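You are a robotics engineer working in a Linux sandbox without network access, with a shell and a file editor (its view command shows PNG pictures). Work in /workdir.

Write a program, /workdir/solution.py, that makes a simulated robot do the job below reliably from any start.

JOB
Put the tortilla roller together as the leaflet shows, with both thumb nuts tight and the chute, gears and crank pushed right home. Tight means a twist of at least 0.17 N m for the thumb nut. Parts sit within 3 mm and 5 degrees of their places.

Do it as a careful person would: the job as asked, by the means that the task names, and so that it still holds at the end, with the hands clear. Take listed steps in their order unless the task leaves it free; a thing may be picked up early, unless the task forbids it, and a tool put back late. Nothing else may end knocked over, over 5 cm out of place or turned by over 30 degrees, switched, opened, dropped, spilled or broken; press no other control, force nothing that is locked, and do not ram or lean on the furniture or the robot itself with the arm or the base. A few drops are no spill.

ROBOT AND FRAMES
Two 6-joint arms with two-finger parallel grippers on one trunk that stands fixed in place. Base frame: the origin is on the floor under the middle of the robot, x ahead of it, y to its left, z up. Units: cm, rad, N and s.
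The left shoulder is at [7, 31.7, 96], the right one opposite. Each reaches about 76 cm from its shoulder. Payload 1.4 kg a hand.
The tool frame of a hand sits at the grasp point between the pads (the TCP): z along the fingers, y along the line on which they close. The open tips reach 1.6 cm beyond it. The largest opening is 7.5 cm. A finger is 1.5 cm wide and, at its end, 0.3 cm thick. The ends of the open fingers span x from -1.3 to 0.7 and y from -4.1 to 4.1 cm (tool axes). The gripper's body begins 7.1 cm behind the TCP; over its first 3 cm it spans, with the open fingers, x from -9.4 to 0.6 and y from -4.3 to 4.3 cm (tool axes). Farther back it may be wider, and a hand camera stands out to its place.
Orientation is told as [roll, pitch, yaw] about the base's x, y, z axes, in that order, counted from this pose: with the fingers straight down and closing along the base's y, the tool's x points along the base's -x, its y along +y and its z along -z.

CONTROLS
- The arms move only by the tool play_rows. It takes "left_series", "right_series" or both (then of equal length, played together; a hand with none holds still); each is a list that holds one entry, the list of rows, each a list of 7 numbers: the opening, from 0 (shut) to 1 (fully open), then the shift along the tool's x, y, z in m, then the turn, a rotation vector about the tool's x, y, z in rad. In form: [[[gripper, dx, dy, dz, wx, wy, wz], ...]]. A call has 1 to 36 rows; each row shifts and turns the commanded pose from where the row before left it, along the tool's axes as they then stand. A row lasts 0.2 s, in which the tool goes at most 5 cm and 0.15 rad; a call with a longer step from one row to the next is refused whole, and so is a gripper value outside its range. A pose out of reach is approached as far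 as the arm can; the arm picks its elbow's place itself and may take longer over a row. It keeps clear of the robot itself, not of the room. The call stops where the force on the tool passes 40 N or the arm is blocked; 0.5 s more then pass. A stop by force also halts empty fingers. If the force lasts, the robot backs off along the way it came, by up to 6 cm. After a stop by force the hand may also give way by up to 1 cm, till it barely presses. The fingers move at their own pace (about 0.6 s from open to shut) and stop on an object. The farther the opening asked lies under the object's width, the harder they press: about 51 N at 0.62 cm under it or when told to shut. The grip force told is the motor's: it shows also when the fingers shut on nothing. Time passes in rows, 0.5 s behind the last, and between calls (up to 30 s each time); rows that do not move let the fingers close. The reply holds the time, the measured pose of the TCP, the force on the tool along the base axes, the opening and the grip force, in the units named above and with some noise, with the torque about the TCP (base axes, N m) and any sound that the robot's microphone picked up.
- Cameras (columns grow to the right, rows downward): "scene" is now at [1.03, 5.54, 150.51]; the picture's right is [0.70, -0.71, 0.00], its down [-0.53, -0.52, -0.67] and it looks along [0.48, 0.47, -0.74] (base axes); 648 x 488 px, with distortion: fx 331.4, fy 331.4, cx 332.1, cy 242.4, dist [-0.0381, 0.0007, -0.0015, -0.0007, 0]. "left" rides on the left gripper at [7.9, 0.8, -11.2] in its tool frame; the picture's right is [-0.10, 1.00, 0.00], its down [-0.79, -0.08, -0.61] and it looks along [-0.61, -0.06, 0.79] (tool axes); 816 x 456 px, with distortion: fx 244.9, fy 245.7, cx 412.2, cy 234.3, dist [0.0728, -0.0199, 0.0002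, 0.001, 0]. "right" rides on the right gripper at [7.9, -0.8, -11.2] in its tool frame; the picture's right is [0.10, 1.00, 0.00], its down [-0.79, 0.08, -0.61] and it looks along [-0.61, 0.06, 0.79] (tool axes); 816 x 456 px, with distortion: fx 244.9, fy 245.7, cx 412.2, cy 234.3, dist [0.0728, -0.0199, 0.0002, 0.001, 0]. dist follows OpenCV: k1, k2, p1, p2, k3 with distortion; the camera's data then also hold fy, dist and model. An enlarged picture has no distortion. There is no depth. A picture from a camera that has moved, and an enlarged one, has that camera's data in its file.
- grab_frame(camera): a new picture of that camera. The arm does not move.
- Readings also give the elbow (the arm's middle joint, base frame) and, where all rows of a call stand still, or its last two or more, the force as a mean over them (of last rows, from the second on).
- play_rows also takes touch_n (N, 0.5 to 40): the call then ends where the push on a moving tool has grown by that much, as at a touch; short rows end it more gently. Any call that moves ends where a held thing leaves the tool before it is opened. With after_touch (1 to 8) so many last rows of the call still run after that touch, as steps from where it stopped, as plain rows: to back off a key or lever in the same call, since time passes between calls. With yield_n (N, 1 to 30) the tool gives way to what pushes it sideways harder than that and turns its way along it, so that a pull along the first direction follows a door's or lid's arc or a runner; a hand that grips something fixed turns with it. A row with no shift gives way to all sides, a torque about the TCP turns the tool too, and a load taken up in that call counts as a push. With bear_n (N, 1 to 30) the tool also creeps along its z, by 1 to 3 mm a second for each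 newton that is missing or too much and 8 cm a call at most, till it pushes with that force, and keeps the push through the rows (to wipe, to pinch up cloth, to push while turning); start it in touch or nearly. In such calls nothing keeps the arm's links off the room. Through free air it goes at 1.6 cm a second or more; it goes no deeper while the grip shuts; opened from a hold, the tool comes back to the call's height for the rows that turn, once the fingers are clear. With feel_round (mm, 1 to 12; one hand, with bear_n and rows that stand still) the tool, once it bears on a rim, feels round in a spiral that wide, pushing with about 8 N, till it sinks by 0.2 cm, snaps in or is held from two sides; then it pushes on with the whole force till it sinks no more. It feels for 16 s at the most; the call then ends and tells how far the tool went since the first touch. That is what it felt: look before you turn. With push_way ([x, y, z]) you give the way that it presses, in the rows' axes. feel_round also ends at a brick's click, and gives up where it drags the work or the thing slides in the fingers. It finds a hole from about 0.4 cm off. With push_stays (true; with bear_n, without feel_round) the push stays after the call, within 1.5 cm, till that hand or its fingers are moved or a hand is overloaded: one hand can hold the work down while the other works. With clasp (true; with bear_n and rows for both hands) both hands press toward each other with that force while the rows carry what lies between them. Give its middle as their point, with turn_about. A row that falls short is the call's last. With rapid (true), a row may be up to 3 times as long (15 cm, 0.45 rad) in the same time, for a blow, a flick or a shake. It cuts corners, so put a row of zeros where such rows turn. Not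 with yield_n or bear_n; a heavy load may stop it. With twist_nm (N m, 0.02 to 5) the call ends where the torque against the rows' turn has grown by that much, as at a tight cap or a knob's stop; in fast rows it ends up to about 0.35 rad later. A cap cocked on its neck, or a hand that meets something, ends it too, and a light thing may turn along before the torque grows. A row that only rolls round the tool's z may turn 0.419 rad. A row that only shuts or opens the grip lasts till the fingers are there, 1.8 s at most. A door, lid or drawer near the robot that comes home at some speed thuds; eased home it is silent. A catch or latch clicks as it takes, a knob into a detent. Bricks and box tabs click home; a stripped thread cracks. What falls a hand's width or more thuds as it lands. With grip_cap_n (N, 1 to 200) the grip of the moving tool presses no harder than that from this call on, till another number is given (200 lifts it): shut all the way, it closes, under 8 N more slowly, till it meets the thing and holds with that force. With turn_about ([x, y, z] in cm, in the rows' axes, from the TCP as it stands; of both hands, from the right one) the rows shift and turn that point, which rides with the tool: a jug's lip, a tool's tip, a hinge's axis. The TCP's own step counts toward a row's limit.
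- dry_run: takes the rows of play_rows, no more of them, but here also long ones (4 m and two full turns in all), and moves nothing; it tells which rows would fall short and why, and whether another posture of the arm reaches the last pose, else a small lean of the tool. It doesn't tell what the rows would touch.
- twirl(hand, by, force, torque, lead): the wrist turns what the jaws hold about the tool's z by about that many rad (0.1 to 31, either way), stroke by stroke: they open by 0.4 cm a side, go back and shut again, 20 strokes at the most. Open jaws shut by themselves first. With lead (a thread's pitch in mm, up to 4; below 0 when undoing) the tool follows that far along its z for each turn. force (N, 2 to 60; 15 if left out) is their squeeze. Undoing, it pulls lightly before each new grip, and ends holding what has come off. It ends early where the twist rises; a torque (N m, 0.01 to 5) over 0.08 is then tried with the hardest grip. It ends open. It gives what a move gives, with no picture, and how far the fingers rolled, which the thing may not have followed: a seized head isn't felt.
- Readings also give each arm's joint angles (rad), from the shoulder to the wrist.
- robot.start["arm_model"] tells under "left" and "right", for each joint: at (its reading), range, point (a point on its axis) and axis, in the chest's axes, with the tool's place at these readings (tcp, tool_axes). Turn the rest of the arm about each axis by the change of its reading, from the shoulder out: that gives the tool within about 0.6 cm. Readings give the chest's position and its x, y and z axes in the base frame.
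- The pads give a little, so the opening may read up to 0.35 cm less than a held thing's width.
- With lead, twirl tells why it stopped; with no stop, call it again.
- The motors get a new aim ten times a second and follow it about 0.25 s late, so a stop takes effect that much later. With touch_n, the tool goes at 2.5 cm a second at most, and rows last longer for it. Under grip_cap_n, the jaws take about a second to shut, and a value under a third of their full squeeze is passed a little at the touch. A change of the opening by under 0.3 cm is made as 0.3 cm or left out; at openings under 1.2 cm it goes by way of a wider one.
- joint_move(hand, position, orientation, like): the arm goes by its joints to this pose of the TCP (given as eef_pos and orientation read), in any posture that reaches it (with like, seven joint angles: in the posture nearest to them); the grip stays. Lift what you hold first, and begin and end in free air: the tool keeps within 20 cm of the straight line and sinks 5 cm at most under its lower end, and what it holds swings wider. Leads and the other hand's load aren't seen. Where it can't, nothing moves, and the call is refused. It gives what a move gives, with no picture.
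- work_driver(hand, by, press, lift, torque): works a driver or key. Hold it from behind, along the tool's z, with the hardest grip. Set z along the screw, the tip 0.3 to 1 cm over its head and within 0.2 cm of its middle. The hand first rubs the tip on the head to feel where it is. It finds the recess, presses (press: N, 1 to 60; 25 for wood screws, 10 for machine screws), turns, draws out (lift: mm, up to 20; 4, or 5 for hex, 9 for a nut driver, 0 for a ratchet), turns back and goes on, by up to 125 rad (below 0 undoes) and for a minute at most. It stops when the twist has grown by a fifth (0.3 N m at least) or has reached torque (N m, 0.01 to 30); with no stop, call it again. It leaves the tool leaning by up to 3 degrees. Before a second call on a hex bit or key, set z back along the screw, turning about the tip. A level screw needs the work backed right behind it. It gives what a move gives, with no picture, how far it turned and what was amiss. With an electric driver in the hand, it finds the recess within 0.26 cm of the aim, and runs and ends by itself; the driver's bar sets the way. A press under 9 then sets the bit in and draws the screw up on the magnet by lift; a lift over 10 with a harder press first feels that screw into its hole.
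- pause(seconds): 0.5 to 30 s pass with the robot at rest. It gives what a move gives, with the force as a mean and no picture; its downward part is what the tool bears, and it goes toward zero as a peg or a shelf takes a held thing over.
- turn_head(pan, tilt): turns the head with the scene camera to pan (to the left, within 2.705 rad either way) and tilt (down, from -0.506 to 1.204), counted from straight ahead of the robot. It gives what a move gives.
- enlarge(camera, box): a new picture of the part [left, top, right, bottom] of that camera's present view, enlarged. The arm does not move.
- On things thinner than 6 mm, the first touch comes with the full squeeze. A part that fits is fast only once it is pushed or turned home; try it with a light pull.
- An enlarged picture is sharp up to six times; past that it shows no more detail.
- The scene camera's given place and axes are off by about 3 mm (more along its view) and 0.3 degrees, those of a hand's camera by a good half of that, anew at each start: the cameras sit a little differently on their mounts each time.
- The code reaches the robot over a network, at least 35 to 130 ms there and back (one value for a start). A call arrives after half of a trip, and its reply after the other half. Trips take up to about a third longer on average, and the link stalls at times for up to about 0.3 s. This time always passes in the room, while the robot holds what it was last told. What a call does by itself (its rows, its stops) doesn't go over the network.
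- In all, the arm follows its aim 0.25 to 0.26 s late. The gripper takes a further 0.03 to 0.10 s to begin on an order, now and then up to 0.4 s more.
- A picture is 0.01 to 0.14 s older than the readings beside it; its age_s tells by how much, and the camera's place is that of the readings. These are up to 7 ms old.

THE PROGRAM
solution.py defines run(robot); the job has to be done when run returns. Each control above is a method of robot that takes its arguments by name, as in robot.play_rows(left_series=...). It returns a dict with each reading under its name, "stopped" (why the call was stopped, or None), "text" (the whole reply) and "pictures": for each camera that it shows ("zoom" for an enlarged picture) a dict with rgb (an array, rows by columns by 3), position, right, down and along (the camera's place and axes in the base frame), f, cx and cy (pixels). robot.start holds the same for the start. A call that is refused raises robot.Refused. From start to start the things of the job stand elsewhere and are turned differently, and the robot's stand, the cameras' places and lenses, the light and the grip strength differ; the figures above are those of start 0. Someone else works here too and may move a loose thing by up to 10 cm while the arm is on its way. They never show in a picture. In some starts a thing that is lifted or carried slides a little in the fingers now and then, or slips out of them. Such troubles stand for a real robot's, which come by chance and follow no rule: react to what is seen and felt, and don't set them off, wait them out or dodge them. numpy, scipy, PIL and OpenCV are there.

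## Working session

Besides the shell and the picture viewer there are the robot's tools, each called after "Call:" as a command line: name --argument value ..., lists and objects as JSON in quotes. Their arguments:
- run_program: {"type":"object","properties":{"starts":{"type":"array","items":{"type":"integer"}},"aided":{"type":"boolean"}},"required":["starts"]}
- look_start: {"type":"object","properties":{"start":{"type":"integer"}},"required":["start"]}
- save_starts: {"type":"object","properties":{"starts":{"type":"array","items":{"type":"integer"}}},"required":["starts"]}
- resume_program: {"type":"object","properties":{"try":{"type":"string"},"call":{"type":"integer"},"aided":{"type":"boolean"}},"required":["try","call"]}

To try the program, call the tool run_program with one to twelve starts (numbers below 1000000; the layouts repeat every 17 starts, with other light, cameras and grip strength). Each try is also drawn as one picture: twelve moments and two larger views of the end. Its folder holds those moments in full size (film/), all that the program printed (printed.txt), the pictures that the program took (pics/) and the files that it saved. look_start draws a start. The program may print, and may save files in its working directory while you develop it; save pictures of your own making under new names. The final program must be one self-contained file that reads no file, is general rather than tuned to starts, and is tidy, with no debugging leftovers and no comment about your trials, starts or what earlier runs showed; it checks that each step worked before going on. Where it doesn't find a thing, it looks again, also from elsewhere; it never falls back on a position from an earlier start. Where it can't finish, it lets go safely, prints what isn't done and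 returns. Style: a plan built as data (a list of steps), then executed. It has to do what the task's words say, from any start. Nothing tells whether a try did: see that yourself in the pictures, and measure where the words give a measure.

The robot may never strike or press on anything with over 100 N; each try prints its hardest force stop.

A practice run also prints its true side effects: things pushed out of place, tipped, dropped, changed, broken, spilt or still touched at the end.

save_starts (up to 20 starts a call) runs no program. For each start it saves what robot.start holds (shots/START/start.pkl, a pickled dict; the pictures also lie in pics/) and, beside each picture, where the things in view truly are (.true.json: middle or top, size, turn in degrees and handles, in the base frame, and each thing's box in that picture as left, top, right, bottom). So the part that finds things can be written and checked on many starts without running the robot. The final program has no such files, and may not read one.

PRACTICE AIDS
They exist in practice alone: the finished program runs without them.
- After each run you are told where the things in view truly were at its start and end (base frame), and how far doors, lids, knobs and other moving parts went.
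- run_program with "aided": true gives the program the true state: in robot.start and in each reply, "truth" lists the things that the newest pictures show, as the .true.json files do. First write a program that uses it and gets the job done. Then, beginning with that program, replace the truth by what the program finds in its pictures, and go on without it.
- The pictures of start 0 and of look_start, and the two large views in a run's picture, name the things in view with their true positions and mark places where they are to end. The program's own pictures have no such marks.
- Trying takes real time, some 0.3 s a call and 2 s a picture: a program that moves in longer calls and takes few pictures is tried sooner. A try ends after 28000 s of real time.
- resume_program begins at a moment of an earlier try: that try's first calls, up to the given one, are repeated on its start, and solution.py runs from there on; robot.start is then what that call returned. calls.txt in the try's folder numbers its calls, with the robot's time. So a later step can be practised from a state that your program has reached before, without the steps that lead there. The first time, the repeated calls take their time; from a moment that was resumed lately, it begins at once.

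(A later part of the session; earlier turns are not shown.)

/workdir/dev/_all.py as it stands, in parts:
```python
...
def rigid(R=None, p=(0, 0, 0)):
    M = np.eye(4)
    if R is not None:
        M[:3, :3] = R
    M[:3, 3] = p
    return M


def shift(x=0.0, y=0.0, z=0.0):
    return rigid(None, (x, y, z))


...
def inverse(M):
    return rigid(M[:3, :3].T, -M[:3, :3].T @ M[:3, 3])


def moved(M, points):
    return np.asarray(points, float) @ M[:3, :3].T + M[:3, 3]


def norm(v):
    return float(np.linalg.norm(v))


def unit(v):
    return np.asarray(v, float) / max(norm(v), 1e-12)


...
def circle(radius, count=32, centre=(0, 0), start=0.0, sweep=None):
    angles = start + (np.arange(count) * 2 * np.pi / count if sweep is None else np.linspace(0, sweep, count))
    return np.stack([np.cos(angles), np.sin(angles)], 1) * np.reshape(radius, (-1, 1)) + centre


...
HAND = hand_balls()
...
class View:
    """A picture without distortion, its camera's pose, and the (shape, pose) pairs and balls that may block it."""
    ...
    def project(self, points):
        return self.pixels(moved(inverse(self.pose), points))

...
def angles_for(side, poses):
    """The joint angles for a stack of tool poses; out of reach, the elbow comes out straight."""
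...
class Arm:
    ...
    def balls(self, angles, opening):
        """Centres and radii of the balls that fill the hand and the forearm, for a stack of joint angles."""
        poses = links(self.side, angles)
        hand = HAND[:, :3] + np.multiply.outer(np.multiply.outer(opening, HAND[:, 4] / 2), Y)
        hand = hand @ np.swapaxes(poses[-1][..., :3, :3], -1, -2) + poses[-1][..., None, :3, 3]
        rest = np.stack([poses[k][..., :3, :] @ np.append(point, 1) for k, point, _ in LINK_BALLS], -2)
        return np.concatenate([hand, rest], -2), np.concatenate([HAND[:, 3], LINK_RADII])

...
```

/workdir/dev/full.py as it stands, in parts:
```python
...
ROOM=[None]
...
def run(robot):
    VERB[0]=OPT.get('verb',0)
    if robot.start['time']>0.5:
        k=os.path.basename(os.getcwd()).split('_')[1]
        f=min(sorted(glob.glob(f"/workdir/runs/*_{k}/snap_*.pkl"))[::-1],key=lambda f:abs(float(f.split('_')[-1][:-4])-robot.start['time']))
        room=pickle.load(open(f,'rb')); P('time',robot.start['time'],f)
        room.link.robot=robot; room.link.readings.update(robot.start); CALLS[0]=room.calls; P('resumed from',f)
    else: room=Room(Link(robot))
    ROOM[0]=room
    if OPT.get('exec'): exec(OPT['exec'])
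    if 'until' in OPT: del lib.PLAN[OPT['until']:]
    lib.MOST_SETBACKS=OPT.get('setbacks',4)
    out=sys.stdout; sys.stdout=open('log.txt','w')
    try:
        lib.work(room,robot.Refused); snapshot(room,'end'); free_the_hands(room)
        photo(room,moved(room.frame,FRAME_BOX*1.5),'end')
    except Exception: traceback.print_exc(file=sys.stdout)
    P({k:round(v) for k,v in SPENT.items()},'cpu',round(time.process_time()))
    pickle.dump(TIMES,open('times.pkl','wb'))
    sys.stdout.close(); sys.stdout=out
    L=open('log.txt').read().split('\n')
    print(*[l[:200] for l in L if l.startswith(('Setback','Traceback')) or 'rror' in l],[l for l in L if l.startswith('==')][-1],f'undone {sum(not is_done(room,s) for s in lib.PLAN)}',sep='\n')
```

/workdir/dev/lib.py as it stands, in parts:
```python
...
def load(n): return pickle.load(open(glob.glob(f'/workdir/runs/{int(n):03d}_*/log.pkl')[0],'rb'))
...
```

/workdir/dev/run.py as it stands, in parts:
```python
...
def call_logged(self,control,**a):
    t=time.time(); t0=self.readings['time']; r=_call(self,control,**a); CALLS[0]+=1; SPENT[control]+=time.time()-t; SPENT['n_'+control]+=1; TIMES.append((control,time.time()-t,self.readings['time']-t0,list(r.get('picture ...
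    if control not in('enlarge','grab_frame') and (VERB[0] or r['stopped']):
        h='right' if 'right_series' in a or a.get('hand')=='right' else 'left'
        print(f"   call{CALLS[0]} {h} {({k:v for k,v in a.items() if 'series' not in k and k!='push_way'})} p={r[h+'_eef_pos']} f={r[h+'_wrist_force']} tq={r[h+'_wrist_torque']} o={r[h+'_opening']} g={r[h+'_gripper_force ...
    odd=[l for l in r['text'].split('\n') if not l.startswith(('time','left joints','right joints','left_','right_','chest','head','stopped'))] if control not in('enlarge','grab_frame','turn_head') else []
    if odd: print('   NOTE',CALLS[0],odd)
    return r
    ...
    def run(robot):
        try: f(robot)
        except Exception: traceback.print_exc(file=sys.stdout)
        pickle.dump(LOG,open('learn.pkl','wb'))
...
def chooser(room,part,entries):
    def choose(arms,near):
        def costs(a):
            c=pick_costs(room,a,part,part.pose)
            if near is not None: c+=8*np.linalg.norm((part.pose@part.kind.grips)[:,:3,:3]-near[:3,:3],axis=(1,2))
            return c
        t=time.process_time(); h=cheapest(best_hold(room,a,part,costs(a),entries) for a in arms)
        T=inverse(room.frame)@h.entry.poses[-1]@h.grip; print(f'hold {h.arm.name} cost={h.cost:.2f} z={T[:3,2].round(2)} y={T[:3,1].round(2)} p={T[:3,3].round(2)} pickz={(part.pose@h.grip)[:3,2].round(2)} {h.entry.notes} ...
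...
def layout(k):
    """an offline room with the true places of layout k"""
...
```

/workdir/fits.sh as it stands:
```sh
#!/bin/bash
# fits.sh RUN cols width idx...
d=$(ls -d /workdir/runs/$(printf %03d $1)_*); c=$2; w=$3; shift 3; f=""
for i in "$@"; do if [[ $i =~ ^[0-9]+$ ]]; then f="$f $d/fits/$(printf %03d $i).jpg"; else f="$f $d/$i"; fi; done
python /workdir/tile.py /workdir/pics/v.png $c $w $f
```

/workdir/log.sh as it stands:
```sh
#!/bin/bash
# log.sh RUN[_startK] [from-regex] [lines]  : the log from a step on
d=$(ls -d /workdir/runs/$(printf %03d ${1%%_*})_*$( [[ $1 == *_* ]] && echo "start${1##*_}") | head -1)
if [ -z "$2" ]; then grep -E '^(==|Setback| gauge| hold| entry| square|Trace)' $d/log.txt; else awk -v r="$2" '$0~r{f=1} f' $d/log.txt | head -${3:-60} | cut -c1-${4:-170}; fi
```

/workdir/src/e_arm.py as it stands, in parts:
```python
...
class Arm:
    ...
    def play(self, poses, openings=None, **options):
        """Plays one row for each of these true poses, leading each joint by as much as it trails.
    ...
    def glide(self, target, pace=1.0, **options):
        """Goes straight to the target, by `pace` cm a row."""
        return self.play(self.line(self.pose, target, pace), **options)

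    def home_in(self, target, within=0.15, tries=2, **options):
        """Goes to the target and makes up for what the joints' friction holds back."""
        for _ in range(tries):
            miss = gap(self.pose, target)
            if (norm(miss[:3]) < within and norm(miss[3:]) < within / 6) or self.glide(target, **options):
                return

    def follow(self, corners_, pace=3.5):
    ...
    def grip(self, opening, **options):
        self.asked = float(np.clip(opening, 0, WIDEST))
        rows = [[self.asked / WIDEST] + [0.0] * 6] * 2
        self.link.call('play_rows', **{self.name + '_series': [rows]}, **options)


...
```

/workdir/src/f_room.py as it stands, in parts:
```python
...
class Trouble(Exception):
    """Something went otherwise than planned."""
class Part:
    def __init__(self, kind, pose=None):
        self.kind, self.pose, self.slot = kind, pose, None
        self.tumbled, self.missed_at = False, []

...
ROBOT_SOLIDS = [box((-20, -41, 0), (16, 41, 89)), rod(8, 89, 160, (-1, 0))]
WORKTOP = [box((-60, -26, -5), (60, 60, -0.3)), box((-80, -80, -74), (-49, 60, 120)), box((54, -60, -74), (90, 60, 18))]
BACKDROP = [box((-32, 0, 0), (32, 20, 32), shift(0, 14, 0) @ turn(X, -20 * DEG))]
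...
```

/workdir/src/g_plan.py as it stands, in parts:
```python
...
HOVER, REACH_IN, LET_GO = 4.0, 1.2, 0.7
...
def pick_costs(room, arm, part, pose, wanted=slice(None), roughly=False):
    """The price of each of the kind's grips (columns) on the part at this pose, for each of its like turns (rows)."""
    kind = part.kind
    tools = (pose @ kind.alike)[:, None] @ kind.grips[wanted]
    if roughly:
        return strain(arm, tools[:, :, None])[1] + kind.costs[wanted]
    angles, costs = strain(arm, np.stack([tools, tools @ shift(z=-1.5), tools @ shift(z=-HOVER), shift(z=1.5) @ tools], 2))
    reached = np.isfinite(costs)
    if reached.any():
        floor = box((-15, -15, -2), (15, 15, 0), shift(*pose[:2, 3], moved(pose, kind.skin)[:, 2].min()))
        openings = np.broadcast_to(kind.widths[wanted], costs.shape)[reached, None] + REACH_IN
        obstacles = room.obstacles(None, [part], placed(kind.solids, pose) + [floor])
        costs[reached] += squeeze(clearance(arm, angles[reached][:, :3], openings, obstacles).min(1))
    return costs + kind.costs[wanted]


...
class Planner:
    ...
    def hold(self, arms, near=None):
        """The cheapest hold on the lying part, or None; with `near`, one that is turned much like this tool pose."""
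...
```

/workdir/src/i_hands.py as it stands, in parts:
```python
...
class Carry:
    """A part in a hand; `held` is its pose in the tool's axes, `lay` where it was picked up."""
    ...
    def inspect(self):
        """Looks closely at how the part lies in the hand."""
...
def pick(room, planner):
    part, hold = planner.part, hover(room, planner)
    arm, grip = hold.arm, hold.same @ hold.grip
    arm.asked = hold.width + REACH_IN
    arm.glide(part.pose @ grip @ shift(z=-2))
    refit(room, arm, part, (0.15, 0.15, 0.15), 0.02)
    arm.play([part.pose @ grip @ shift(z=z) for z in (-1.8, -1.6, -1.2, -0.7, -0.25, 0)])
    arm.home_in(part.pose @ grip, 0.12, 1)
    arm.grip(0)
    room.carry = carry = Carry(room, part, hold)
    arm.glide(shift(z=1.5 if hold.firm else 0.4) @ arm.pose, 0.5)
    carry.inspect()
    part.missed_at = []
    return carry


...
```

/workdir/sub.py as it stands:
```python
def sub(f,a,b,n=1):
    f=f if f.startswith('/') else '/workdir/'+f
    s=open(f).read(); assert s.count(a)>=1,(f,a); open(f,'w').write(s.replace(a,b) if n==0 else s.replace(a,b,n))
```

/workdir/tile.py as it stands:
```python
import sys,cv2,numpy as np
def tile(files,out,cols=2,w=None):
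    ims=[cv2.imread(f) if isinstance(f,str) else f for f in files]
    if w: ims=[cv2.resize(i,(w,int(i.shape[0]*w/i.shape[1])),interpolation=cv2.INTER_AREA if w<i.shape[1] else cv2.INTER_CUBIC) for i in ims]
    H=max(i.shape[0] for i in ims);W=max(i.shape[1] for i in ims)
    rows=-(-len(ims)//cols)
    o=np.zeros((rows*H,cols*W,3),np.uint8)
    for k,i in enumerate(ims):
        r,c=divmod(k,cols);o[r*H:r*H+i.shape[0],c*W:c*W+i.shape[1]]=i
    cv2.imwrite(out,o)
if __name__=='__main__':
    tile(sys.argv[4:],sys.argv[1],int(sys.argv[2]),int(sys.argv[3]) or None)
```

```bash
cd /workdir && cat src/j_find.py && ./log.sh 34 '==' 200 | grep -v NOTE | tail -30; ls runs/034_start4 runs/034_start4/film
```

```text
# ---------------------------------------------------------------- finding things

TABLE_LOW, TABLE_HIGH = np.array([-46.0, -25.0]), np.array([47.0, 32.0])
TABLE_SPOTS = level(np.stack(np.meshgrid(*map(np.arange, TABLE_LOW, TABLE_HIGH, (3, 3))), -1).reshape(-1, 2), 1)
MAP_SCALE = 12
SEARCH_ORDER = [(LEAFLET,), (BOARD,), (CHUTE,), (HOPPER,), (PLAIN, FORMING), (CRANK,), (BAR,), (GEAR,), (NUT,)]
CONVINCING = {BOARD: 0.3, NUT: 0.68, GEAR: 0.5}
TABLE_RIM = [box((-60, -40, 0), (-46, 60, 0.01)), box((47, -40, 0), (48, 60, 0.01)), box((-60, -40, 0), (60, -24.6, 0.01))]
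PARKS = np.array([(swing, *folded, 0, 0) for swing in np.arange(-4, 5) * 0.3
                  for folded in ((-0.66, 2.0, 1.4), (-0.4, 1.95, 1.42), (-0.1, 1.7, 1.4), (0.24, 1.26, 1.14))])


def find_frame(view):
    """The frame's pose, tried at each of the largest green patches, or None."""
    green = cv2.dilate((view.paint('green') > 0.5).astype(np.uint8), np.ones((5, 5), np.uint8))
    _, _, patches, middles = cv2.connectedComponentsWithStats(green)
    fits = []
    for k in np.argsort(-patches[1:, 4])[:3] + 1:
        spot = view.on_plane(middles[k], TABLE + 5)
        for yaw in np.arctan2(spot[1], spot[0]) + np.arange(-150, -29, 10) * DEG:
            guess = shift(spot[0], spot[1], TABLE) @ turn(Z, yaw)
            fits.append(Fit(FRAME, guess, [view], leeway(guess, (4, 4, 0.1), (0.002, 0.002, 0.08)), most=250))
    best = max(fits, key=lambda fit: fit.match * min(fit.count, 200), default=None)
    return best.pose if best and best.match > 0.35 and best.count > 60 else None


def register(room, doubt=0.6, more=np.zeros((0, 3))):
    """Corrects the scene camera's pose by what it sees of the frame. Returns the view, or None."""
    view = room.scene(np.vstack([moved(room.frame, corners((-11, -10, 0), (11, 10, 14))), more]))
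    fit = Fit(FRAME, room.frame, [view], leeway(room.frame, doubt, np.array([0.01, 0.01, 0.035]) * doubt), most=1200)
    if fit.match < 0.55 or fit.count < 200:
        return None
    room.head.correct(room.frame @ inverse(fit.pose))
    view.pose = room.frame @ inverse(fit.pose) @ view.pose
    return view


def locate_frame(room):
    """Finds the frame in the scene camera's picture; if it doesn't show, folds the arms away and looks around."""
    head = room.head
    for bearing in (None, 0, 0.8, -0.8, 0.4, -0.4):
        if bearing is not None:
            for arm in room.arms:
                arm.home = PARKS[17]
            park(room)
            head.face(np.array([55 * np.cos(bearing), 55 * np.sin(bearing), TABLE]))
        head.lens.balls = room.arm_balls()
        room.frame = find_frame(head.lens)
        if room.frame is not None:
            room.frame[:3] = (shift(*room.frame[:2, 3], TABLE) @ turn(Z, heading(room.frame)))[:3]
            head.face(room.frame[:3, 3])
            clear_the_view(room, np.ones(len(TABLE_SPOTS), bool))
            if register(room):
                return
            room.frame = None
    raise Trouble('the frame is nowhere to be seen')


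def hidden_by(room, arm, angles, spots):
    eye = room.head.lens.pose[:3, 3]
    centres, radii = arm.silhouette(angles, arm.opening)
    return behind_balls(spots - eye, centres - eye, radii + 1.5)


def clear_the_view(room, unseen):
    """Parks each arm where it hides the least of the table's spots that haven't been seen."""
    spots = moved(room.frame, TABLE_SPOTS)
    weights = np.where(unseen, 1, 0.03) * np.where(TABLE_SPOTS[:, 1] < 20, 1, 0.2)
    for arm in room.arms:
        free = PARKS[clearance(arm, PARKS, WIDEST, room.obstacles(arm), far=5) > 4]
        prices = [weights[hidden_by(room, arm, angles, spots)].sum() + norm(angles - PARKS[17]) for angles in free]
        if len(free):
            arm.home = free[np.argmin(prices)]
            park(room, next(other for other in room.arms if other is not arm))
    return unseen & np.any([hidden_by(room, arm, arm.angles, spots) for arm in room.arms], axis=0)


def table_map(room):
    """Enlarged pictures of the table, joined into one that looks straight down with the machine's axes."""
    eye = room.head.lens.pose[:3, 3]
    low, high = TABLE_LOW - 4, TABLE_HIGH + (9, 4)
    size = ((high - low) * MAP_SCALE).astype(int)
    camera = rigid(room.frame[:3, :3] * [1, -1, -1], eye)
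    nadir = moved(inverse(room.frame), eye)
    lens = {'f': MAP_SCALE * nadir[2], 'cx': (nadir[0] - low[0]) * MAP_SCALE, 'cy': (high[1] - nadir[1]) * MAP_SCALE}
    columns, rows = np.meshgrid(np.arange(size[0]), np.arange(size[1]))
    points = moved(room.frame, np.stack([low[0] + columns / MAP_SCALE, high[1] - rows / MAP_SCALE, 0 * rows], -1))
    total, weight = 0, 1e-6
    xs, ys = np.linspace(low[0], high[0], 4), np.linspace(low[1], high[1], 3)
    for x0, x1 in zip(xs, xs[1:]):
        for y0, y1 in zip(ys, ys[1:]):
            tile = room.head.look(moved(room.frame, corners((x0 - 1, y0 - 1, 0), (x1 + 1, y1 + 1, 0))))
            pixels = tile.project(points).astype(np.float32)
            inside = np.clip(np.minimum(pixels, tile.size - 1 - pixels).min(-1, keepdims=True), 0, 30)
            total = total + inside * cv2.remap(tile.rgb, pixels, None, cv2.INTER_CUBIC)
            weight = weight + inside
    view = View({'rgb': np.uint8(total / weight), **lens}, camera)
    view.balls = room.arm_balls()
    return view


def footprint(view, solids):
    """The pixels that these solids cover."""
    mask = np.zeros(view.size[::-1], np.uint8)
    for solid in solids:
        cv2.fillConvexPoly(mask, cv2.convexHull(np.int32(np.round(view.project(skin([solid], 50 if not solid[2] else 2))))), 1)
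    return mask


def unexplained(room, view):
    """The pixels of the map that show neither the robot, nor the table's rim, nor a thing whose place is known."""
    known = [solid for part in room.parts if part.pose is not None and part.kind is not BOARD for solid in part.solids]
    arms = [rod(r, -r, r, at=shift(*c)) for c, r in zip(*view.balls) if r > 1.5]
    taken = footprint(view, known + arms + placed(FRAME_SOLIDS + TABLE_RIM, room.frame) + ROBOT_SOLIDS[:1])
    return 1 - cv2.dilate(taken, np.ones((5, 5), np.uint8))


def lying(kind, rests):
    """The unlike ways in which a thing can lie: each of its rests at close enough headings."""
    for rest in rests:
        same = 2 if kind.axle is not None else sum((rest @ M @ inverse(rest))[2, 2] > 0.99 for M in kind.alike)
        on_end = kind.axle is not None and abs(rest[2, :3] @ kind.axle) > 0.9
        half = 0.01 if on_end else 0.55 if kind is LEAFLET else np.pi / same
        for yaw in np.arange(-half, half, min(1.1 / min(kind.size, 16), 0.26)):
            yield turn(Z, yaw) @ rest


def candidates(room, view, kind, rests, free):
    """The places on the map where the kind's outline meets the most edges and encloses its colour, best first."""
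    shape, edges = (GEAR_BLANK, view.stencil('gold', 0.7 * MAP_SCALE)) if kind is GEAR else (kind.shape, view)
    step, cell = (2 if kind.size < 3 else 3 if kind.size < 10 else 4), 16
    span, border = cell * MAP_SCALE // step + 1, 60 * MAP_SCALE // step
    free, colour = (cv2.resize(np.float32(image), None, fx=1 / step, fy=1 / step, interpolation=cv2.INTER_AREA)
                    for image in (free, cv2.blur(view.paint(kind.colour), (7, 7))))
    maps = [np.pad(edges.edge_maps(step, paint)[:, 1:-1, 1:-1] * free, ((0, 0), (border,) * 2, (border,) * 2)) for paint in shape.paints]
    colour, found = np.pad(colour, border), []

    def windows(pixels):
        cells = np.floor((pixels + 0.5) / step).astype(int) + border - span // 2
        return [(slice(row, row + span), slice(column, column + span)) for column, row in cells]

    spots = [(x, 20) for x in (-8, 8)] if kind is LEAFLET else [(x, y) for x in range(-40, 41, cell) for y in range(-17, 16, cell)]
    for x, y in spots:
        for pose in lying(kind, rests):
            pose = room.frame @ shift(x, y) @ pose
            outline = Outline(shape, pose, view.unbounded(), 200)
            score = np.mean([maps[paint][way][window] for paint, way, window in zip(outline.painted, outline.ways, windows(outline.pixels))], 0)
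            score *= 0.2 + np.mean([colour[window] for window in windows(view.project(moved(pose, kind.core)))], 0)
            centre = moved(pose, kind.middle)
            for _ in range(2):
                row, column = np.unravel_index(score.argmax(), score.shape)
                there = view.on_plane(view.project(centre) + (np.array([column, row]) - span // 2) * step, centre[2])
                found.append((score[row, column], shift(*there - centre) @ pose))
                cv2.circle(score, (int(column), int(row)), 2 * MAP_SCALE // step, 0, -1)
    chosen = []
    for score, pose in sorted(found, key=lambda entry: -entry[0])[:200]:
        if sum(norm(moved(pose, kind.middle) - moved(other, kind.middle)) < 1.5 for _, other in chosen) < 3:
            chosen.append((score, pose))
    return chosen[:15]


def set_down(room, view, kind, pose):
    """The pose that looks the same in the view, with the thing resting on the board or on the table."""
    centre = moved(pose, kind.middle)
    height = centre[2] - moved(pose, kind.skin)[:, 2].min() + room.ground(centre)
    return shift(*view.on_plane(view.project(centre), height) - centre) @ pose


def sightings(room, view, kind, rests):
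    """Fits of the kind on the map with how well each convinces, best first."""
    free, found = unexplained(room, view), []
    view.blocked_by = room.sights([room.board]) + [(FRAME, room.frame)]
    for score, pose in candidates(room, view, kind, rests, free):
        pose = set_down(room, view, kind, pose)
        fit = fit_lying(kind, pose, view, (0.4, 0.4, 0.01), 0.06, 280)
        columns, rows = np.clip(view.project(moved(fit.pose, kind.core)).astype(int), 0, view.size - 1).T
        colour = np.average(cv2.blur(view.paint(kind.colour), (7, 7))[rows, columns], weights=free[rows, columns] + 0.01)
        found.append((fit.match * (0.5 + 0.5 * colour) * (min(score / 0.12, 1) * min(0.1 + 2 * free[rows, columns].mean(), 1)) ** 0.5, fit))
    return sorted(found, key=lambda entry: -entry[0])


def look_for(room, view, kinds, leniency):
    """Gives the missing parts of these kinds, which look alike on the map, the places that convince."""
    missing = [part for part in room.parts if part.kind in kinds and part.pose is None]
    if not missing:
        return
    kind, poses = kinds[0], []
    rests = kind.rests if kind in (CRANK, GEAR) or any(part.tumbled for part in missing) else kind.rests[:1]
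    missed = [spot for part in missing for spot in part.missed_at]
    found = [(score * 0.85 ** sum(norm(moved(fit.pose, kind.middle) - spot) < 1 for spot in missed), fit.pose)
             for score, fit in sightings(room, view, kind, rests)]
    for score, pose in sorted(found, key=lambda entry: -entry[0]):
        apart = all(norm(moved(pose, kind.middle) - moved(other, kind.middle)) > 2.1 for other in poses)
        if score > leniency * CONVINCING.get(kind, 0.57) and apart and len(poses) < len(missing):
            poses.append(pose)
    if kind is PLAIN:
        def shade(pose):
            return np.median(view.smooth.sum(2)[footprint(view, [rod(1.7, -6, 6, at=pose @ ALONG_X)]) > 0])

        poses.sort(key=shade, reverse=True)
        if len(poses) == 1 and shade(poses[0]) < 1.07 * np.median(view.smooth.sum(2)):
            missing.reverse()
        poses = [right_way_round(part.kind, pose, view) for part, pose in zip(missing, poses)]
    for part, pose in zip(missing, poses):
        part.pose = pose


def survey(room):
    """Finds all loose things; where one doesn't show, looks again with the arms parked elsewhere."""
    unseen = np.ones(len(TABLE_SPOTS), bool)
    loose = [part for part in room.parts if part.slot is None]
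    for attempt, leniency in enumerate((1, 1, 0.85)):
        unseen = clear_the_view(room, unseen)
        if attempt == 0:
            for part in loose:
                part.pose = None
        register(room)
        view = table_map(room)
        for kinds in SEARCH_ORDER:
            look_for(room, view, kinds, leniency)
        for part in loose[2:]:
            part.pose = None if part.pose is None else set_down(room, view, part.kind, part.pose)
        if all(part.pose is not None for part in loose):
            return
Setback at "put a gear on the forming roller": the gear is not between the fingers.
== put a gear on the forming roller AFTER SETBACK (call 548, t=878, real 276)
  let go [-44.05 -11.41   3.14] [-45.5  42.2 -83.9]
   fit#17 frame m=0.79 w=0.74 n=550 d=[0.   0.01 0.07] [0.  0.  0.1] 0.1s
   fit#18 frame m=0.78 w=0.75 n=463 d=[-0.08 -0.28  0.13] [-0.4  0.1 -0.4] 0.1s
   fit#19 other m=0.74 w=0.68 n=399 d=[-0.02  0.12  0.05] [0.2 4.4 0.2] 0.1s
   fit#20 other m=0.74 w=0.68 n=399 d=[-0.02  0.12  0.05] [ 0.2 19.4  0.2] 0.0s
   fit#21 other m=0.74 w=0.68 n=399 d=[-0.02  0.12  0.05] [ 0.3 34.4  0.2] 0.0s
   fit#22 other m=0.30 w=0.27 n=419 d=[-0.02  0.13  0.07] [ 0.2  4.3 -0.3] 0.0s
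   fit#23 other m=0.74 w=0.68 n=400 d=[-0.02  0.12  0.05] [  0.2 -25.5   0.1] 0.0s
   fit#24 other m=0.74 w=0.68 n=399 d=[-0.02  0.12  0.05] [  0.2 -10.6   0.2] 0.0s
 square -4.5
   fit#25 gear m=0.71 w=0.65 n=437 d=[-0.36 -0.11  0.19] [ 1.6  0.2 -4.4] 0.0s
   fit#26 gear m=0.71 w=0.66 n=434 d=[-0.36 -0.11  0.19] [ 5.9 -0.1 -4.4] 0.0s
   fit#27 gear m=0.70 w=0.66 n=434 d=[-0.36 -0.11  0.19] [-2.6  0.5 -4.5] 0.0s
 hold gear left cost=2.6 w=4.0 p=[-44.9 -11.2   3.2] z=[-0.22  0.67 -0.7 ] y=[-0.91  0.12  0.4 ]
   fit#28 gear m=0.78 w=0.76 n=454 d=[-0.13 -0.01  0.02] [-0.2 -0.2 -1.5] 0.0s
   fit#29 gear m=0.78 w=0.76 n=457 d=[-0.13 -0.01  0.02] [ 4.1 -0.6 -1.5] 0.0s
   fit#30 gear m=0.78 w=0.76 n=456 d=[-0.13 -0.01  0.02] [-4.4  0.3 -1.4] 0.0s
 hold gear left cost=2.9 w=4.0 p=[-45.1 -11.3   3.2] z=[-0.22  0.67 -0.71] y=[-0.91  0.12  0.4 ]
   fit#31 gear m=0.76 w=0.74 n=420 d=[-0.07  0.25 -0.01] [ 0.  -0.1  0.2] 0.0s
   fit#32 gear m=0.76 w=0.73 n=424 d=[-0.06  0.25 -0.01] [ 4.3 -0.6  0.1] 0.0s
   fit#33 gear m=0.76 w=0.74 n=424 d=[-0.06  0.25 -0.01] [-4.2  0.4  0.2] 0.0s
   call569 left {} p=[41.96, 51.52, 77.9] f=[-0.6, -3.2, 2.6] tq=[0.13, 0.07, 0.08] o=5.17 g=0.2 stopped in row 3 (left hand): the force on the tool passed its limit a 
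   call570 left {} p=[42.79, 51.45, 76.58] f=[-2.0, -4.2, 6.6] tq=[0.33, 0.11, 0.22] o=5.06 g=0.1 stopped in row 5 (left hand): the force on the tool passed its limit a 
  grip 0.0
Setback at "put a gear on the forming roller": the gear is not between the fingers.
== end (call 572, t=915, real 313)
  let go [-43.56 -10.8    3.3 ] [-32.   34.5 -94.3]
{'play_rows': 32, 'n_play_rows': 23, 'enlarge': 15, 'n_enlarge': 18, 'grab_frame': 1, 'n_grab_frame': 1} cpu 13
runs/034_start4:
calls.txt
end.png
film
film.png
fits
log.txt
map559.jpg
pics
printed.txt
snap_858.5.pkl
snap_877.8.pkl
snap_915.0.pkl
solution.py
times.pkl

runs/034_start4/film:
00_565s.png
01_595s.png
02_626s.png
03_661s.png
04_699s.png
05_739s.png
06_781s.png
07_824s.png
08_870s.png
09_916s.png
10_922s.png
11_922s.png
```

```bash
cd /workdir && cat runs/034_start4/printed.txt | tail -20; grep -n 'call5' runs/034_start4/log.txt | cut -c1-400 | head; ./fits.sh 34 2 800 31 film/08_870s.png map559.jpg end.png
```

```text
time 858.5 /workdir/runs/033_start4/snap_858.3.pkl
resumed from /workdir/runs/033_start4/snap_858.3.pkl
Setback at "put a gear on the forming roller": the gear is not between the fingers.
Setback at "put a gear on the forming roller": the gear is not between the fingers.
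== end (call 572, t=915, real 313)
undone 5
21:   call546 left {} p=[41.97, 51.84, 76.57] f=[-2.0, -3.8, 7.2] tq=[0.29, 0.15, 0.19] o=5.11 g=0.1 stopped in row 2 (left hand): the force on the tool passed its limit a 
57:   call569 left {} p=[41.96, 51.52, 77.9] f=[-0.6, -3.2, 2.6] tq=[0.13, 0.07, 0.08] o=5.17 g=0.2 stopped in row 3 (left hand): the force on the tool passed its limit a 
59:   call570 left {} p=[42.79, 51.45, 76.58] f=[-2.0, -4.2, 6.6] tq=[0.33, 0.11, 0.22] o=5.06 g=0.1 stopped in row 5 (left hand): the force on the tool passed its limit a 
```

View /workdir/pics/v.png

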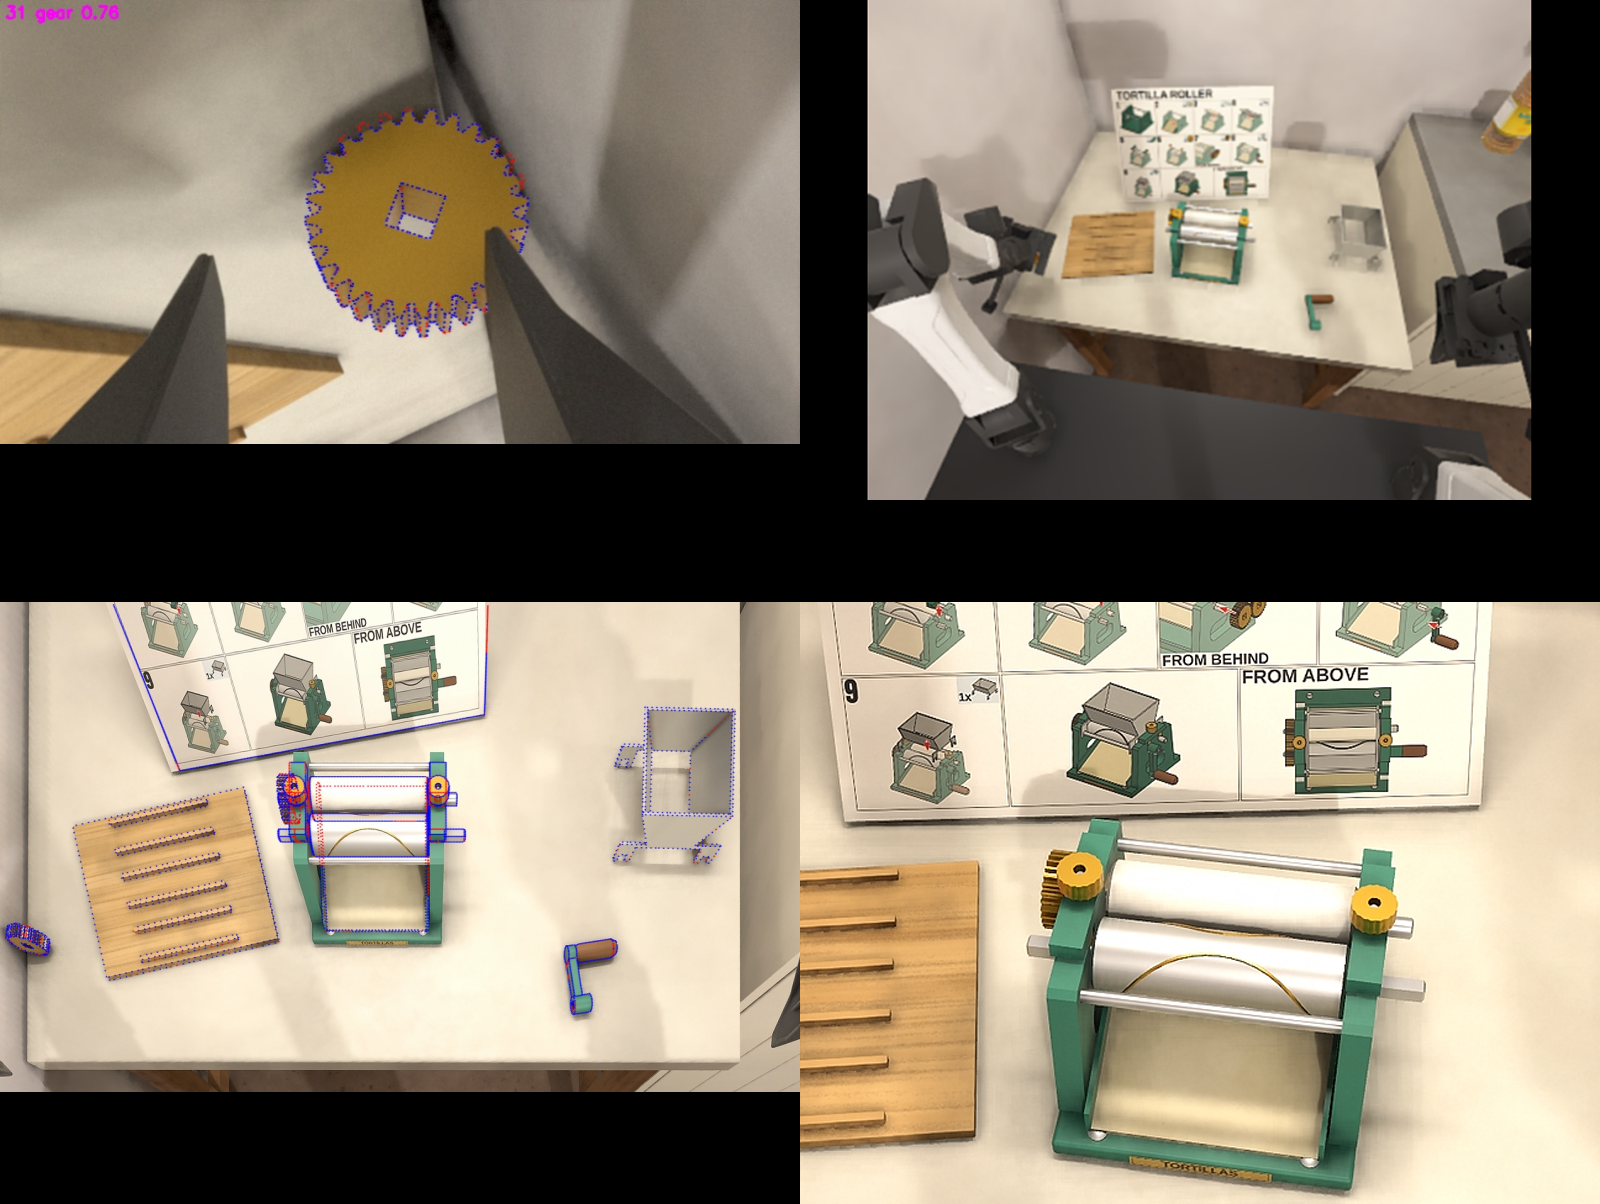

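```bash
cd /workdir && grep -n -A3 -E '^(546|569|570)\b' runs/034_start4/calls.txt | cut -c1-300 | head -20; ls runs/034_start4/pics | tail -12; cat dev/lib.py; cat > dev/t30.py <<'E'
from run import *
import full
room=pickle.load(open('/workdir/runs/034_start4/snap_877.8.pkl','rb'))
a=room.arms[0]
F=room.frame
y=np.array([-0.91,0.12,0.4]);z=np.array([-0.22,0.67,-0.71]);y=unit(y);z=unit(z-y*(z@y))
for back in (4,2,0):
    T=F@rigid(np.array([np.cross(y,z),y,z]).T,(-45.1,-11.3,3.2))@shift(z=-back)
    c,r=a.balls(angles_for(a.side,T),5.2); cf=moved(inverse(F),c); i=np.argsort(cf[:,0]-r)[:4]
    print(back,[(int(k),(cf[k,0]-r[k]).round(1),(HAND[k,:4].round(1) if k<len(HAND) else 'link')) for k in i])
    i=np.argsort(cf[:,2]-r)[:3]; print('  low',[(int(k),(cf[k]-[0,0,r[k]]).round(1)) for k in i], 'cam',cf[len(HAND)-5].round(1))
for k in range(17):
    r=layout(k); print(k,[(p.kind.name[:4],moved(inverse(r.frame),p.centre)[:2].round(0).tolist()) for p in r.parts if abs(moved(inverse(r.frame),p.centre)[0])>36])
E
cd dev && python t30.py
```

```text
546:546 874.7 s play_rows
547-547 876.1 s play_rows
548-548 877.8 s play_rows
549-549 879.2 s play_rows
--
569:569 909.9 s play_rows
570:570 911.9 s play_rows
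571-571 913.4 s play_rows
572-572 915.0 s play_rows
573-573 916.5 s play_rows
620_zoom.json
620_zoom.png
622_zoom.json
622_zoom.png
624_zoom.json
624_zoom.png
626_zoom.json
626_zoom.png
635_scene.json
635_scene.png
636_zoom.json
636_zoom.png
import glob,sys,os
_src=''.join(open(f).read() for f in sorted(glob.glob('/workdir/src/[a-z]_*.py')))
exec(compile(_src,'/workdir/dev/_all.py','exec'))
open('/workdir/dev/_all.py','w').write(_src)
import pickle,time
sys.path.insert(0,'/workdir')
from tile import tile
def load(n): return pickle.load(open(glob.glob(f'/workdir/runs/{int(n):03d}_*/log.pkl')[0],'rb'))
np.set_printoptions(precision=3,suppress=True,linewidth=170)
def draw(view,things,s=1,txt='',im=None,most=3000):
    if im is None:
        im=(255*(view.rgb[:,:,::-1]/255.)**0.8).astype(np.uint8)
        im=cv2.resize(im,None,fx=s,fy=s,interpolation=cv2.INTER_CUBIC)
    for sh,P in things:
        o=Outline(sh,P,view,most)
        if len(o.points)==0: continue
        o.search(3); _,sure=o.pull(np.zeros(len(o.points)),0.8)
        for p,u in zip(o.pixels,sure):
            cv2.circle(im,tuple(np.round(((p+.5)*s-.5)*8).astype(int)),4,(255,0,0) if u>.5 else (0,0,255),-1,cv2.LINE_AA,3)
    cv2.putText(im,txt,(5,18),0,.55,(255,0,255),2)
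    return im
def show(ims,cols=2,w=None,name='v'): tile(ims,f'/workdir/pics/{name}.png',cols,w)
def ortho(view,P,origin,u,v,ur,vr,s=50):
    us=np.arange(ur[0],ur[1],1/s); vs=np.arange(vr[1],vr[0],-1/s)
    pts=np.array(origin)+us[None,:,None]*np.array(u)+vs[:,None,None]*np.array(v)
    im=cv2.remap(view.rgb[:,:,::-1],np.float32(view.project(moved(P,pts))),None,cv2.INTER_CUBIC)
    im=np.clip((im.astype(float)-20)*1.25,0,255).astype(np.uint8)
    for a in range(int(np.ceil(ur[0])),int(ur[1])+1):
        cv2.putText(im,str(a),(int((a-ur[0])*s)-5,12),0,.4,(255,0,255),1)
        for b in range(int(np.ceil(vr[0])),int(vr[1])+1): cv2.circle(im,(int((a-ur[0])*s),int((vr[1]-b)*s)),2,(0,0,255),-1)
    for b in range(int(np.ceil(vr[0])),int(vr[1])+1): cv2.putText(im,str(b),(2,int((vr[1]-b)*s)+4),0,.4,(255,0,255),1)
    return im
4 [(75, np.float64(-47.7), array([-0.5,  1.5, -5.5,  1.1])), (85, np.float64(-47.6), array([-0.6,  1.7, -6.7,  1.2])), (65, np.float64(-47.6), array([-0.3,  1.2, -4.2,  0.9])), (55, np.float64(-47.4), array([-0.1,  0.9, -3. ,  0.7]))]
  low [(2, array([-42.2, -13.7,   3.5])), (8, array([-42. , -14. ,   3.8])), (0, array([-41.9, -13. ,   4.1]))] cam [-44.5 -28.4   9.7]
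2 [(75, np.float64(-48.1), array([-0.5,  1.5, -5.5,  1.1])), (85, np.float64(-48.1), array([-0.6,  1.7, -6.7,  1.2])), (65, np.float64(-48.0), array([-0.3,  1.2, -4.2,  0.9])), (55, np.float64(-47.8), array([-0.1,  0.9, -3. ,  0.7]))]
  low [(2, array([-42.6, -12.4,   2.1])), (8, array([-42.5, -12.6,   2.4])), (0, array([-42.3, -11.7,   2.6]))] cam [-44.9 -27.    8.3]
0 [(75, np.float64(-48.6), array([-0.5,  1.5, -5.5,  1.1])), (85, np.float64(-48.5), array([-0.6,  1.7, -6.7,  1.2])), (65, np.float64(-48.4), array([-0.3,  1.2, -4.2,  0.9])), (55, np.float64(-48.3), array([-0.1,  0.9, -3. ,  0.7]))]
  low [(2, array([-43.1, -11. ,   0.7])), (8, array([-42.9, -11.3,   1. ])), (0, array([-42.7, -10.3,   1.2]))] cam [-45.4 -25.7   6.9]
0 [('gear', [-41.0, -14.0]), ('hopp', [39.0, 6.0])]
1 [('hopp', [37.0, -1.0])]
2 [('bar', [42.0, -8.0]), ('gear', [-42.0, -19.0])]
3 [('gear', [-37.0, -24.0])]
4 [('gear', [-44.0, -11.0]), ('hopp', [38.0, 8.0])]
5 [('hopp', [39.0, 2.0])]
6 [('hopp', [41.0, -11.0])]
7 [('plai', [-37.0, 21.0]), ('hopp', [36.0, 4.0])]
8 [('hopp', [39.0, 4.0])]
9 [('gear', [-37.0, -19.0]), ('hopp', [37.0, 7.0])]
10 [('hopp', [37.0, 3.0])]
11 []
12 [('hopp', [36.0, 1.0])]
13 [('hopp', [37.0, 10.0])]
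14 [('hopp', [38.0, 1.0])]
15 [('hopp', [38.0, 4.0])]
16 [('bar', [38.0, -10.0]), ('hopp', [38.0, 8.0])]
```

```bash
cd /workdir/dev && cat > t31.py <<'E'
from run import *
import full,json
from PIL import Image
room=pickle.load(open('/workdir/runs/034_start4/snap_877.8.pkl','rb'))
F=room.frame
j=json.load(open('/workdir/runs/034_start4/pics/635_scene.json')); j['rgb']=np.array(Image.open('/workdir/runs/034_start4/pics/635_scene.png').convert('RGB'))
v=View(j); im=cv2.resize(v.rgb[:,:,::-1],None,fx=2.4,fy=2.4,interpolation=cv2.INTER_CUBIC)
for x,c in((-46,(0,0,255)),(-47,(0,255,0)),(-49,(255,0,0))):
    for z in(-74,):
        for y in range(-70,40,6):
            p=v.project(moved(F,(x,y,z))); cv2.circle(im,tuple(((p+.5)*2.4).astype(int)),1,c,-1)
    for z in range(0,60,4):
        p=v.project(moved(F,(x,43,z))); cv2.circle(im,tuple(((p+.5)*2.4).astype(int)),1,c,-1)
cv2.imwrite('/workdir/pics/v.png',im[:,:900])
E
python t31.py
```

```text
(no output)
```

View /workdir/pics/v.png

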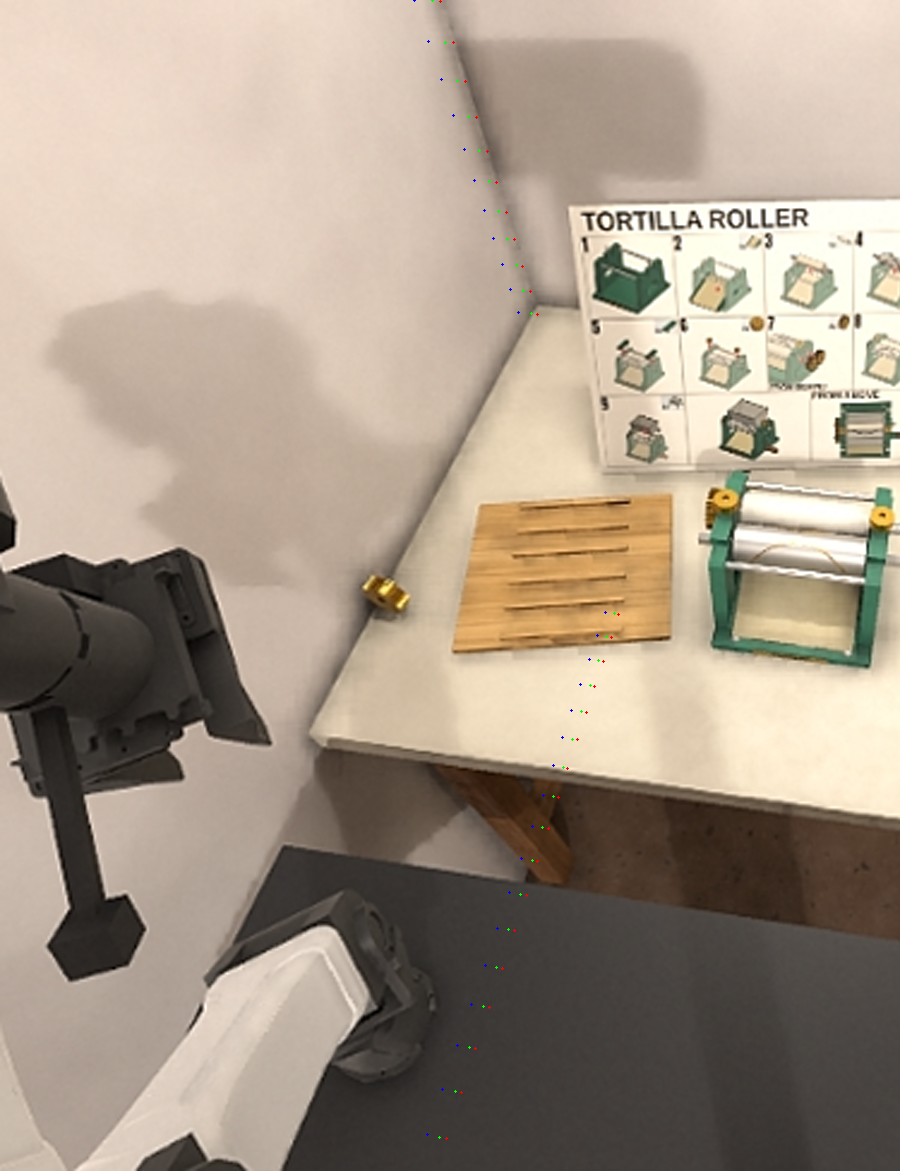

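```bash
cd /workdir && python - <<'E'
from sub import sub
sub('src/f_room.py',"box((-80, -80, -74), (-49, 60, 120))","box((-80, -80, -74), (-46.4, 60, 120))")
sub('src/f_room.py',"self.tumbled, self.missed_at = False, []","self.tumbled, self.missed_at, self.poor_holds = False, [], []")
sub('src/g_plan.py',"""            if near is not None:
                costs += 8 * np.linalg.norm(((pose @ kind.alike)[:, None] @ kind.grips - near)[..., :3, :3], axis=(2, 3))
""","""            tools = (pose @ kind.alike)[:, None] @ kind.grips
            if near is not None:
                costs += 8 * np.linalg.norm((tools - near)[..., :3, :3], axis=(2, 3))
            for poor in self.part.poor_holds:
                costs += 4 * np.exp(-np.linalg.norm((tools - poor) * [1.5, 1.5, 1.5, 0.3], axis=(2, 3)))
""")
sub('src/i_hands.py',"""    arm.play([part.pose @ grip @ shift(z=z) for z in (-1.8, -1.6, -1.2, -0.7, -0.25, 0)])
    arm.home_in(part.pose @ grip, 0.12, 1)
    arm.grip(0)
    room.carry = carry = Carry(room, part, hold)
    arm.glide(shift(z=1.5 if hold.firm else 0.4) @ arm.pose, 0.5)
    carry.inspect()
    part.missed_at = []
    return carry
""","""    tool = part.pose @ grip
    part.poor_holds.append(tool)
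    if arm.play([tool @ shift(z=z) for z in (-1.8, -1.6, -1.2, -0.7, -0.25, 0)]) or arm.home_in(tool, 0.12, 1):
        arm.glide(tool @ shift(z=-HOVER))
        raise Trouble(f'the hand met something on its way to the {part.kind.name}')
    arm.grip(0)
    room.carry = Carry(room, part, hold)
    arm.glide(shift(z=1.5 if hold.firm else 0.4) @ arm.pose, 0.5)
    room.carry.inspect()
    part.missed_at, part.poor_holds = [], part.poor_holds[:-1]
""")
sub('src/e_arm.py','''        """Goes to the target and makes up for what the joints' friction holds back."""
        for _ in range(tries):
            miss = gap(self.pose, target)
            if (norm(miss[:3]) < within and norm(miss[3:]) < within / 6) or self.glide(target, **options):
                return
''','''        """Goes to the target and makes up for what the joints' friction holds back. Returns why it was stopped, if it was."""
        for _ in range(tries):
            miss = gap(self.pose, target)
            if norm(miss[:3]) < within and norm(miss[3:]) < within / 6:
                break
            if stopped := self.glide(target, **options):
                return stopped
        return None
''')
sub('dev/run.py',"'chest','head','stopped'))]","'chest','head','stopped')) and 'so far' not in l]")
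sub('dev/full.py',"    ROOM[0]=room\n","    ROOM[0]=room\n    for p in room.parts: p.__dict__.setdefault('poor_holds',[])\n")
E
grep NOTE runs/034_start4/log.txt | tail -2 | cut -c1-600; echo '{"setbacks":1,"verb":1,"exec":"for s in lib.PLAN:\n if s.slot and (p:=room.part_in(s.slot)): p.pose=home_of(room,s.slot,p.pose)"}' > dev/opt.json
```

```text
   NOTE 574 ['stops so far: 3, the hardest at 42 N']
   NOTE 575 ['stops so far: 3, the hardest at 42 N']
```

Call:
resume_program --try "033_start4" --call 535

```text
start 4: the program ran to its end; ended at 897 s after 22 calls; force stops 0; side effects: none; picture: runs/035_start4/film.png
truly, at the start (base frame, cm): tortilla chute middle [57.0, -10.9, 76.9], turned -78.0 degrees; plain roller middle [60.1, 36.4, 76.8], turned -77.0 degrees; forming roller middle [53.2, 34.3, 76.8], turned -77.0 degrees; bearing bar middle [35.6, 17.8, 75.0], turned -171.0 degrees; bearing bar middle [37.9, -11.1, 75.0], turned 47.0 degrees; roller gear middle [44.2, 52.5, 76.1], turned -1.0 degrees; roller gear middle [45.5, 34.9, 76.8], turned 70.0 degrees; roller crank middle [40.3, -20.3, 75.1], turned -81.0 degrees; dough hopper middle [62.4, -29.6, 77.9], turned 179.0 degrees; thumb nut middle [37.2, 6.4, 74.8], turned -78.0 degrees; thumb nut middle [38.1, 2.0, 74.8], turned -18.0 degrees; drying board middle [52.9, 34.5, 74.7], turned -77.0 degrees
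truly, at the end (base frame, cm): tortilla chute middle [53.3, 7.9, 78.1], turned -90.0 degrees; plain roller middle [56.6, 8.2, 83.5], turned -90.0 degrees; forming roller middle [52.4, 7.8, 83.5], turned -90.0 degrees; bearing bar middle [54.5, 15.8, 85.2], turned -92.0 degrees; bearing bar middle [54.5, 0.2, 85.2], turned 89.0 degrees; roller gear middle [44.2, 52.5, 76.1], turned -1.0 degrees; roller gear middle [56.5, 17.4, 83.4], turned -91.0 degrees; roller crank middle [40.3, -20.3, 75.1], turned -81.0 degrees; dough hopper middle [62.4, -29.6, 77.9], turned 179.0 degrees; thumb nut middle [54.5, 15.8, 87.0], turned -140.0 degrees; thumb nut middle [54.5, 0.2, 87.0], turned -72.0 degrees
time 858.5 /workdir/runs/034_start4/snap_858.5.pkl
resumed from /workdir/runs/034_start4/snap_858.5.pkl
Setback at "put a gear on the forming roller": no hand can take the gear.
Setback at "put a gear on the forming roller": no hand can take the gear.
== end (call 554, t=891, real 36)
undone 5
```

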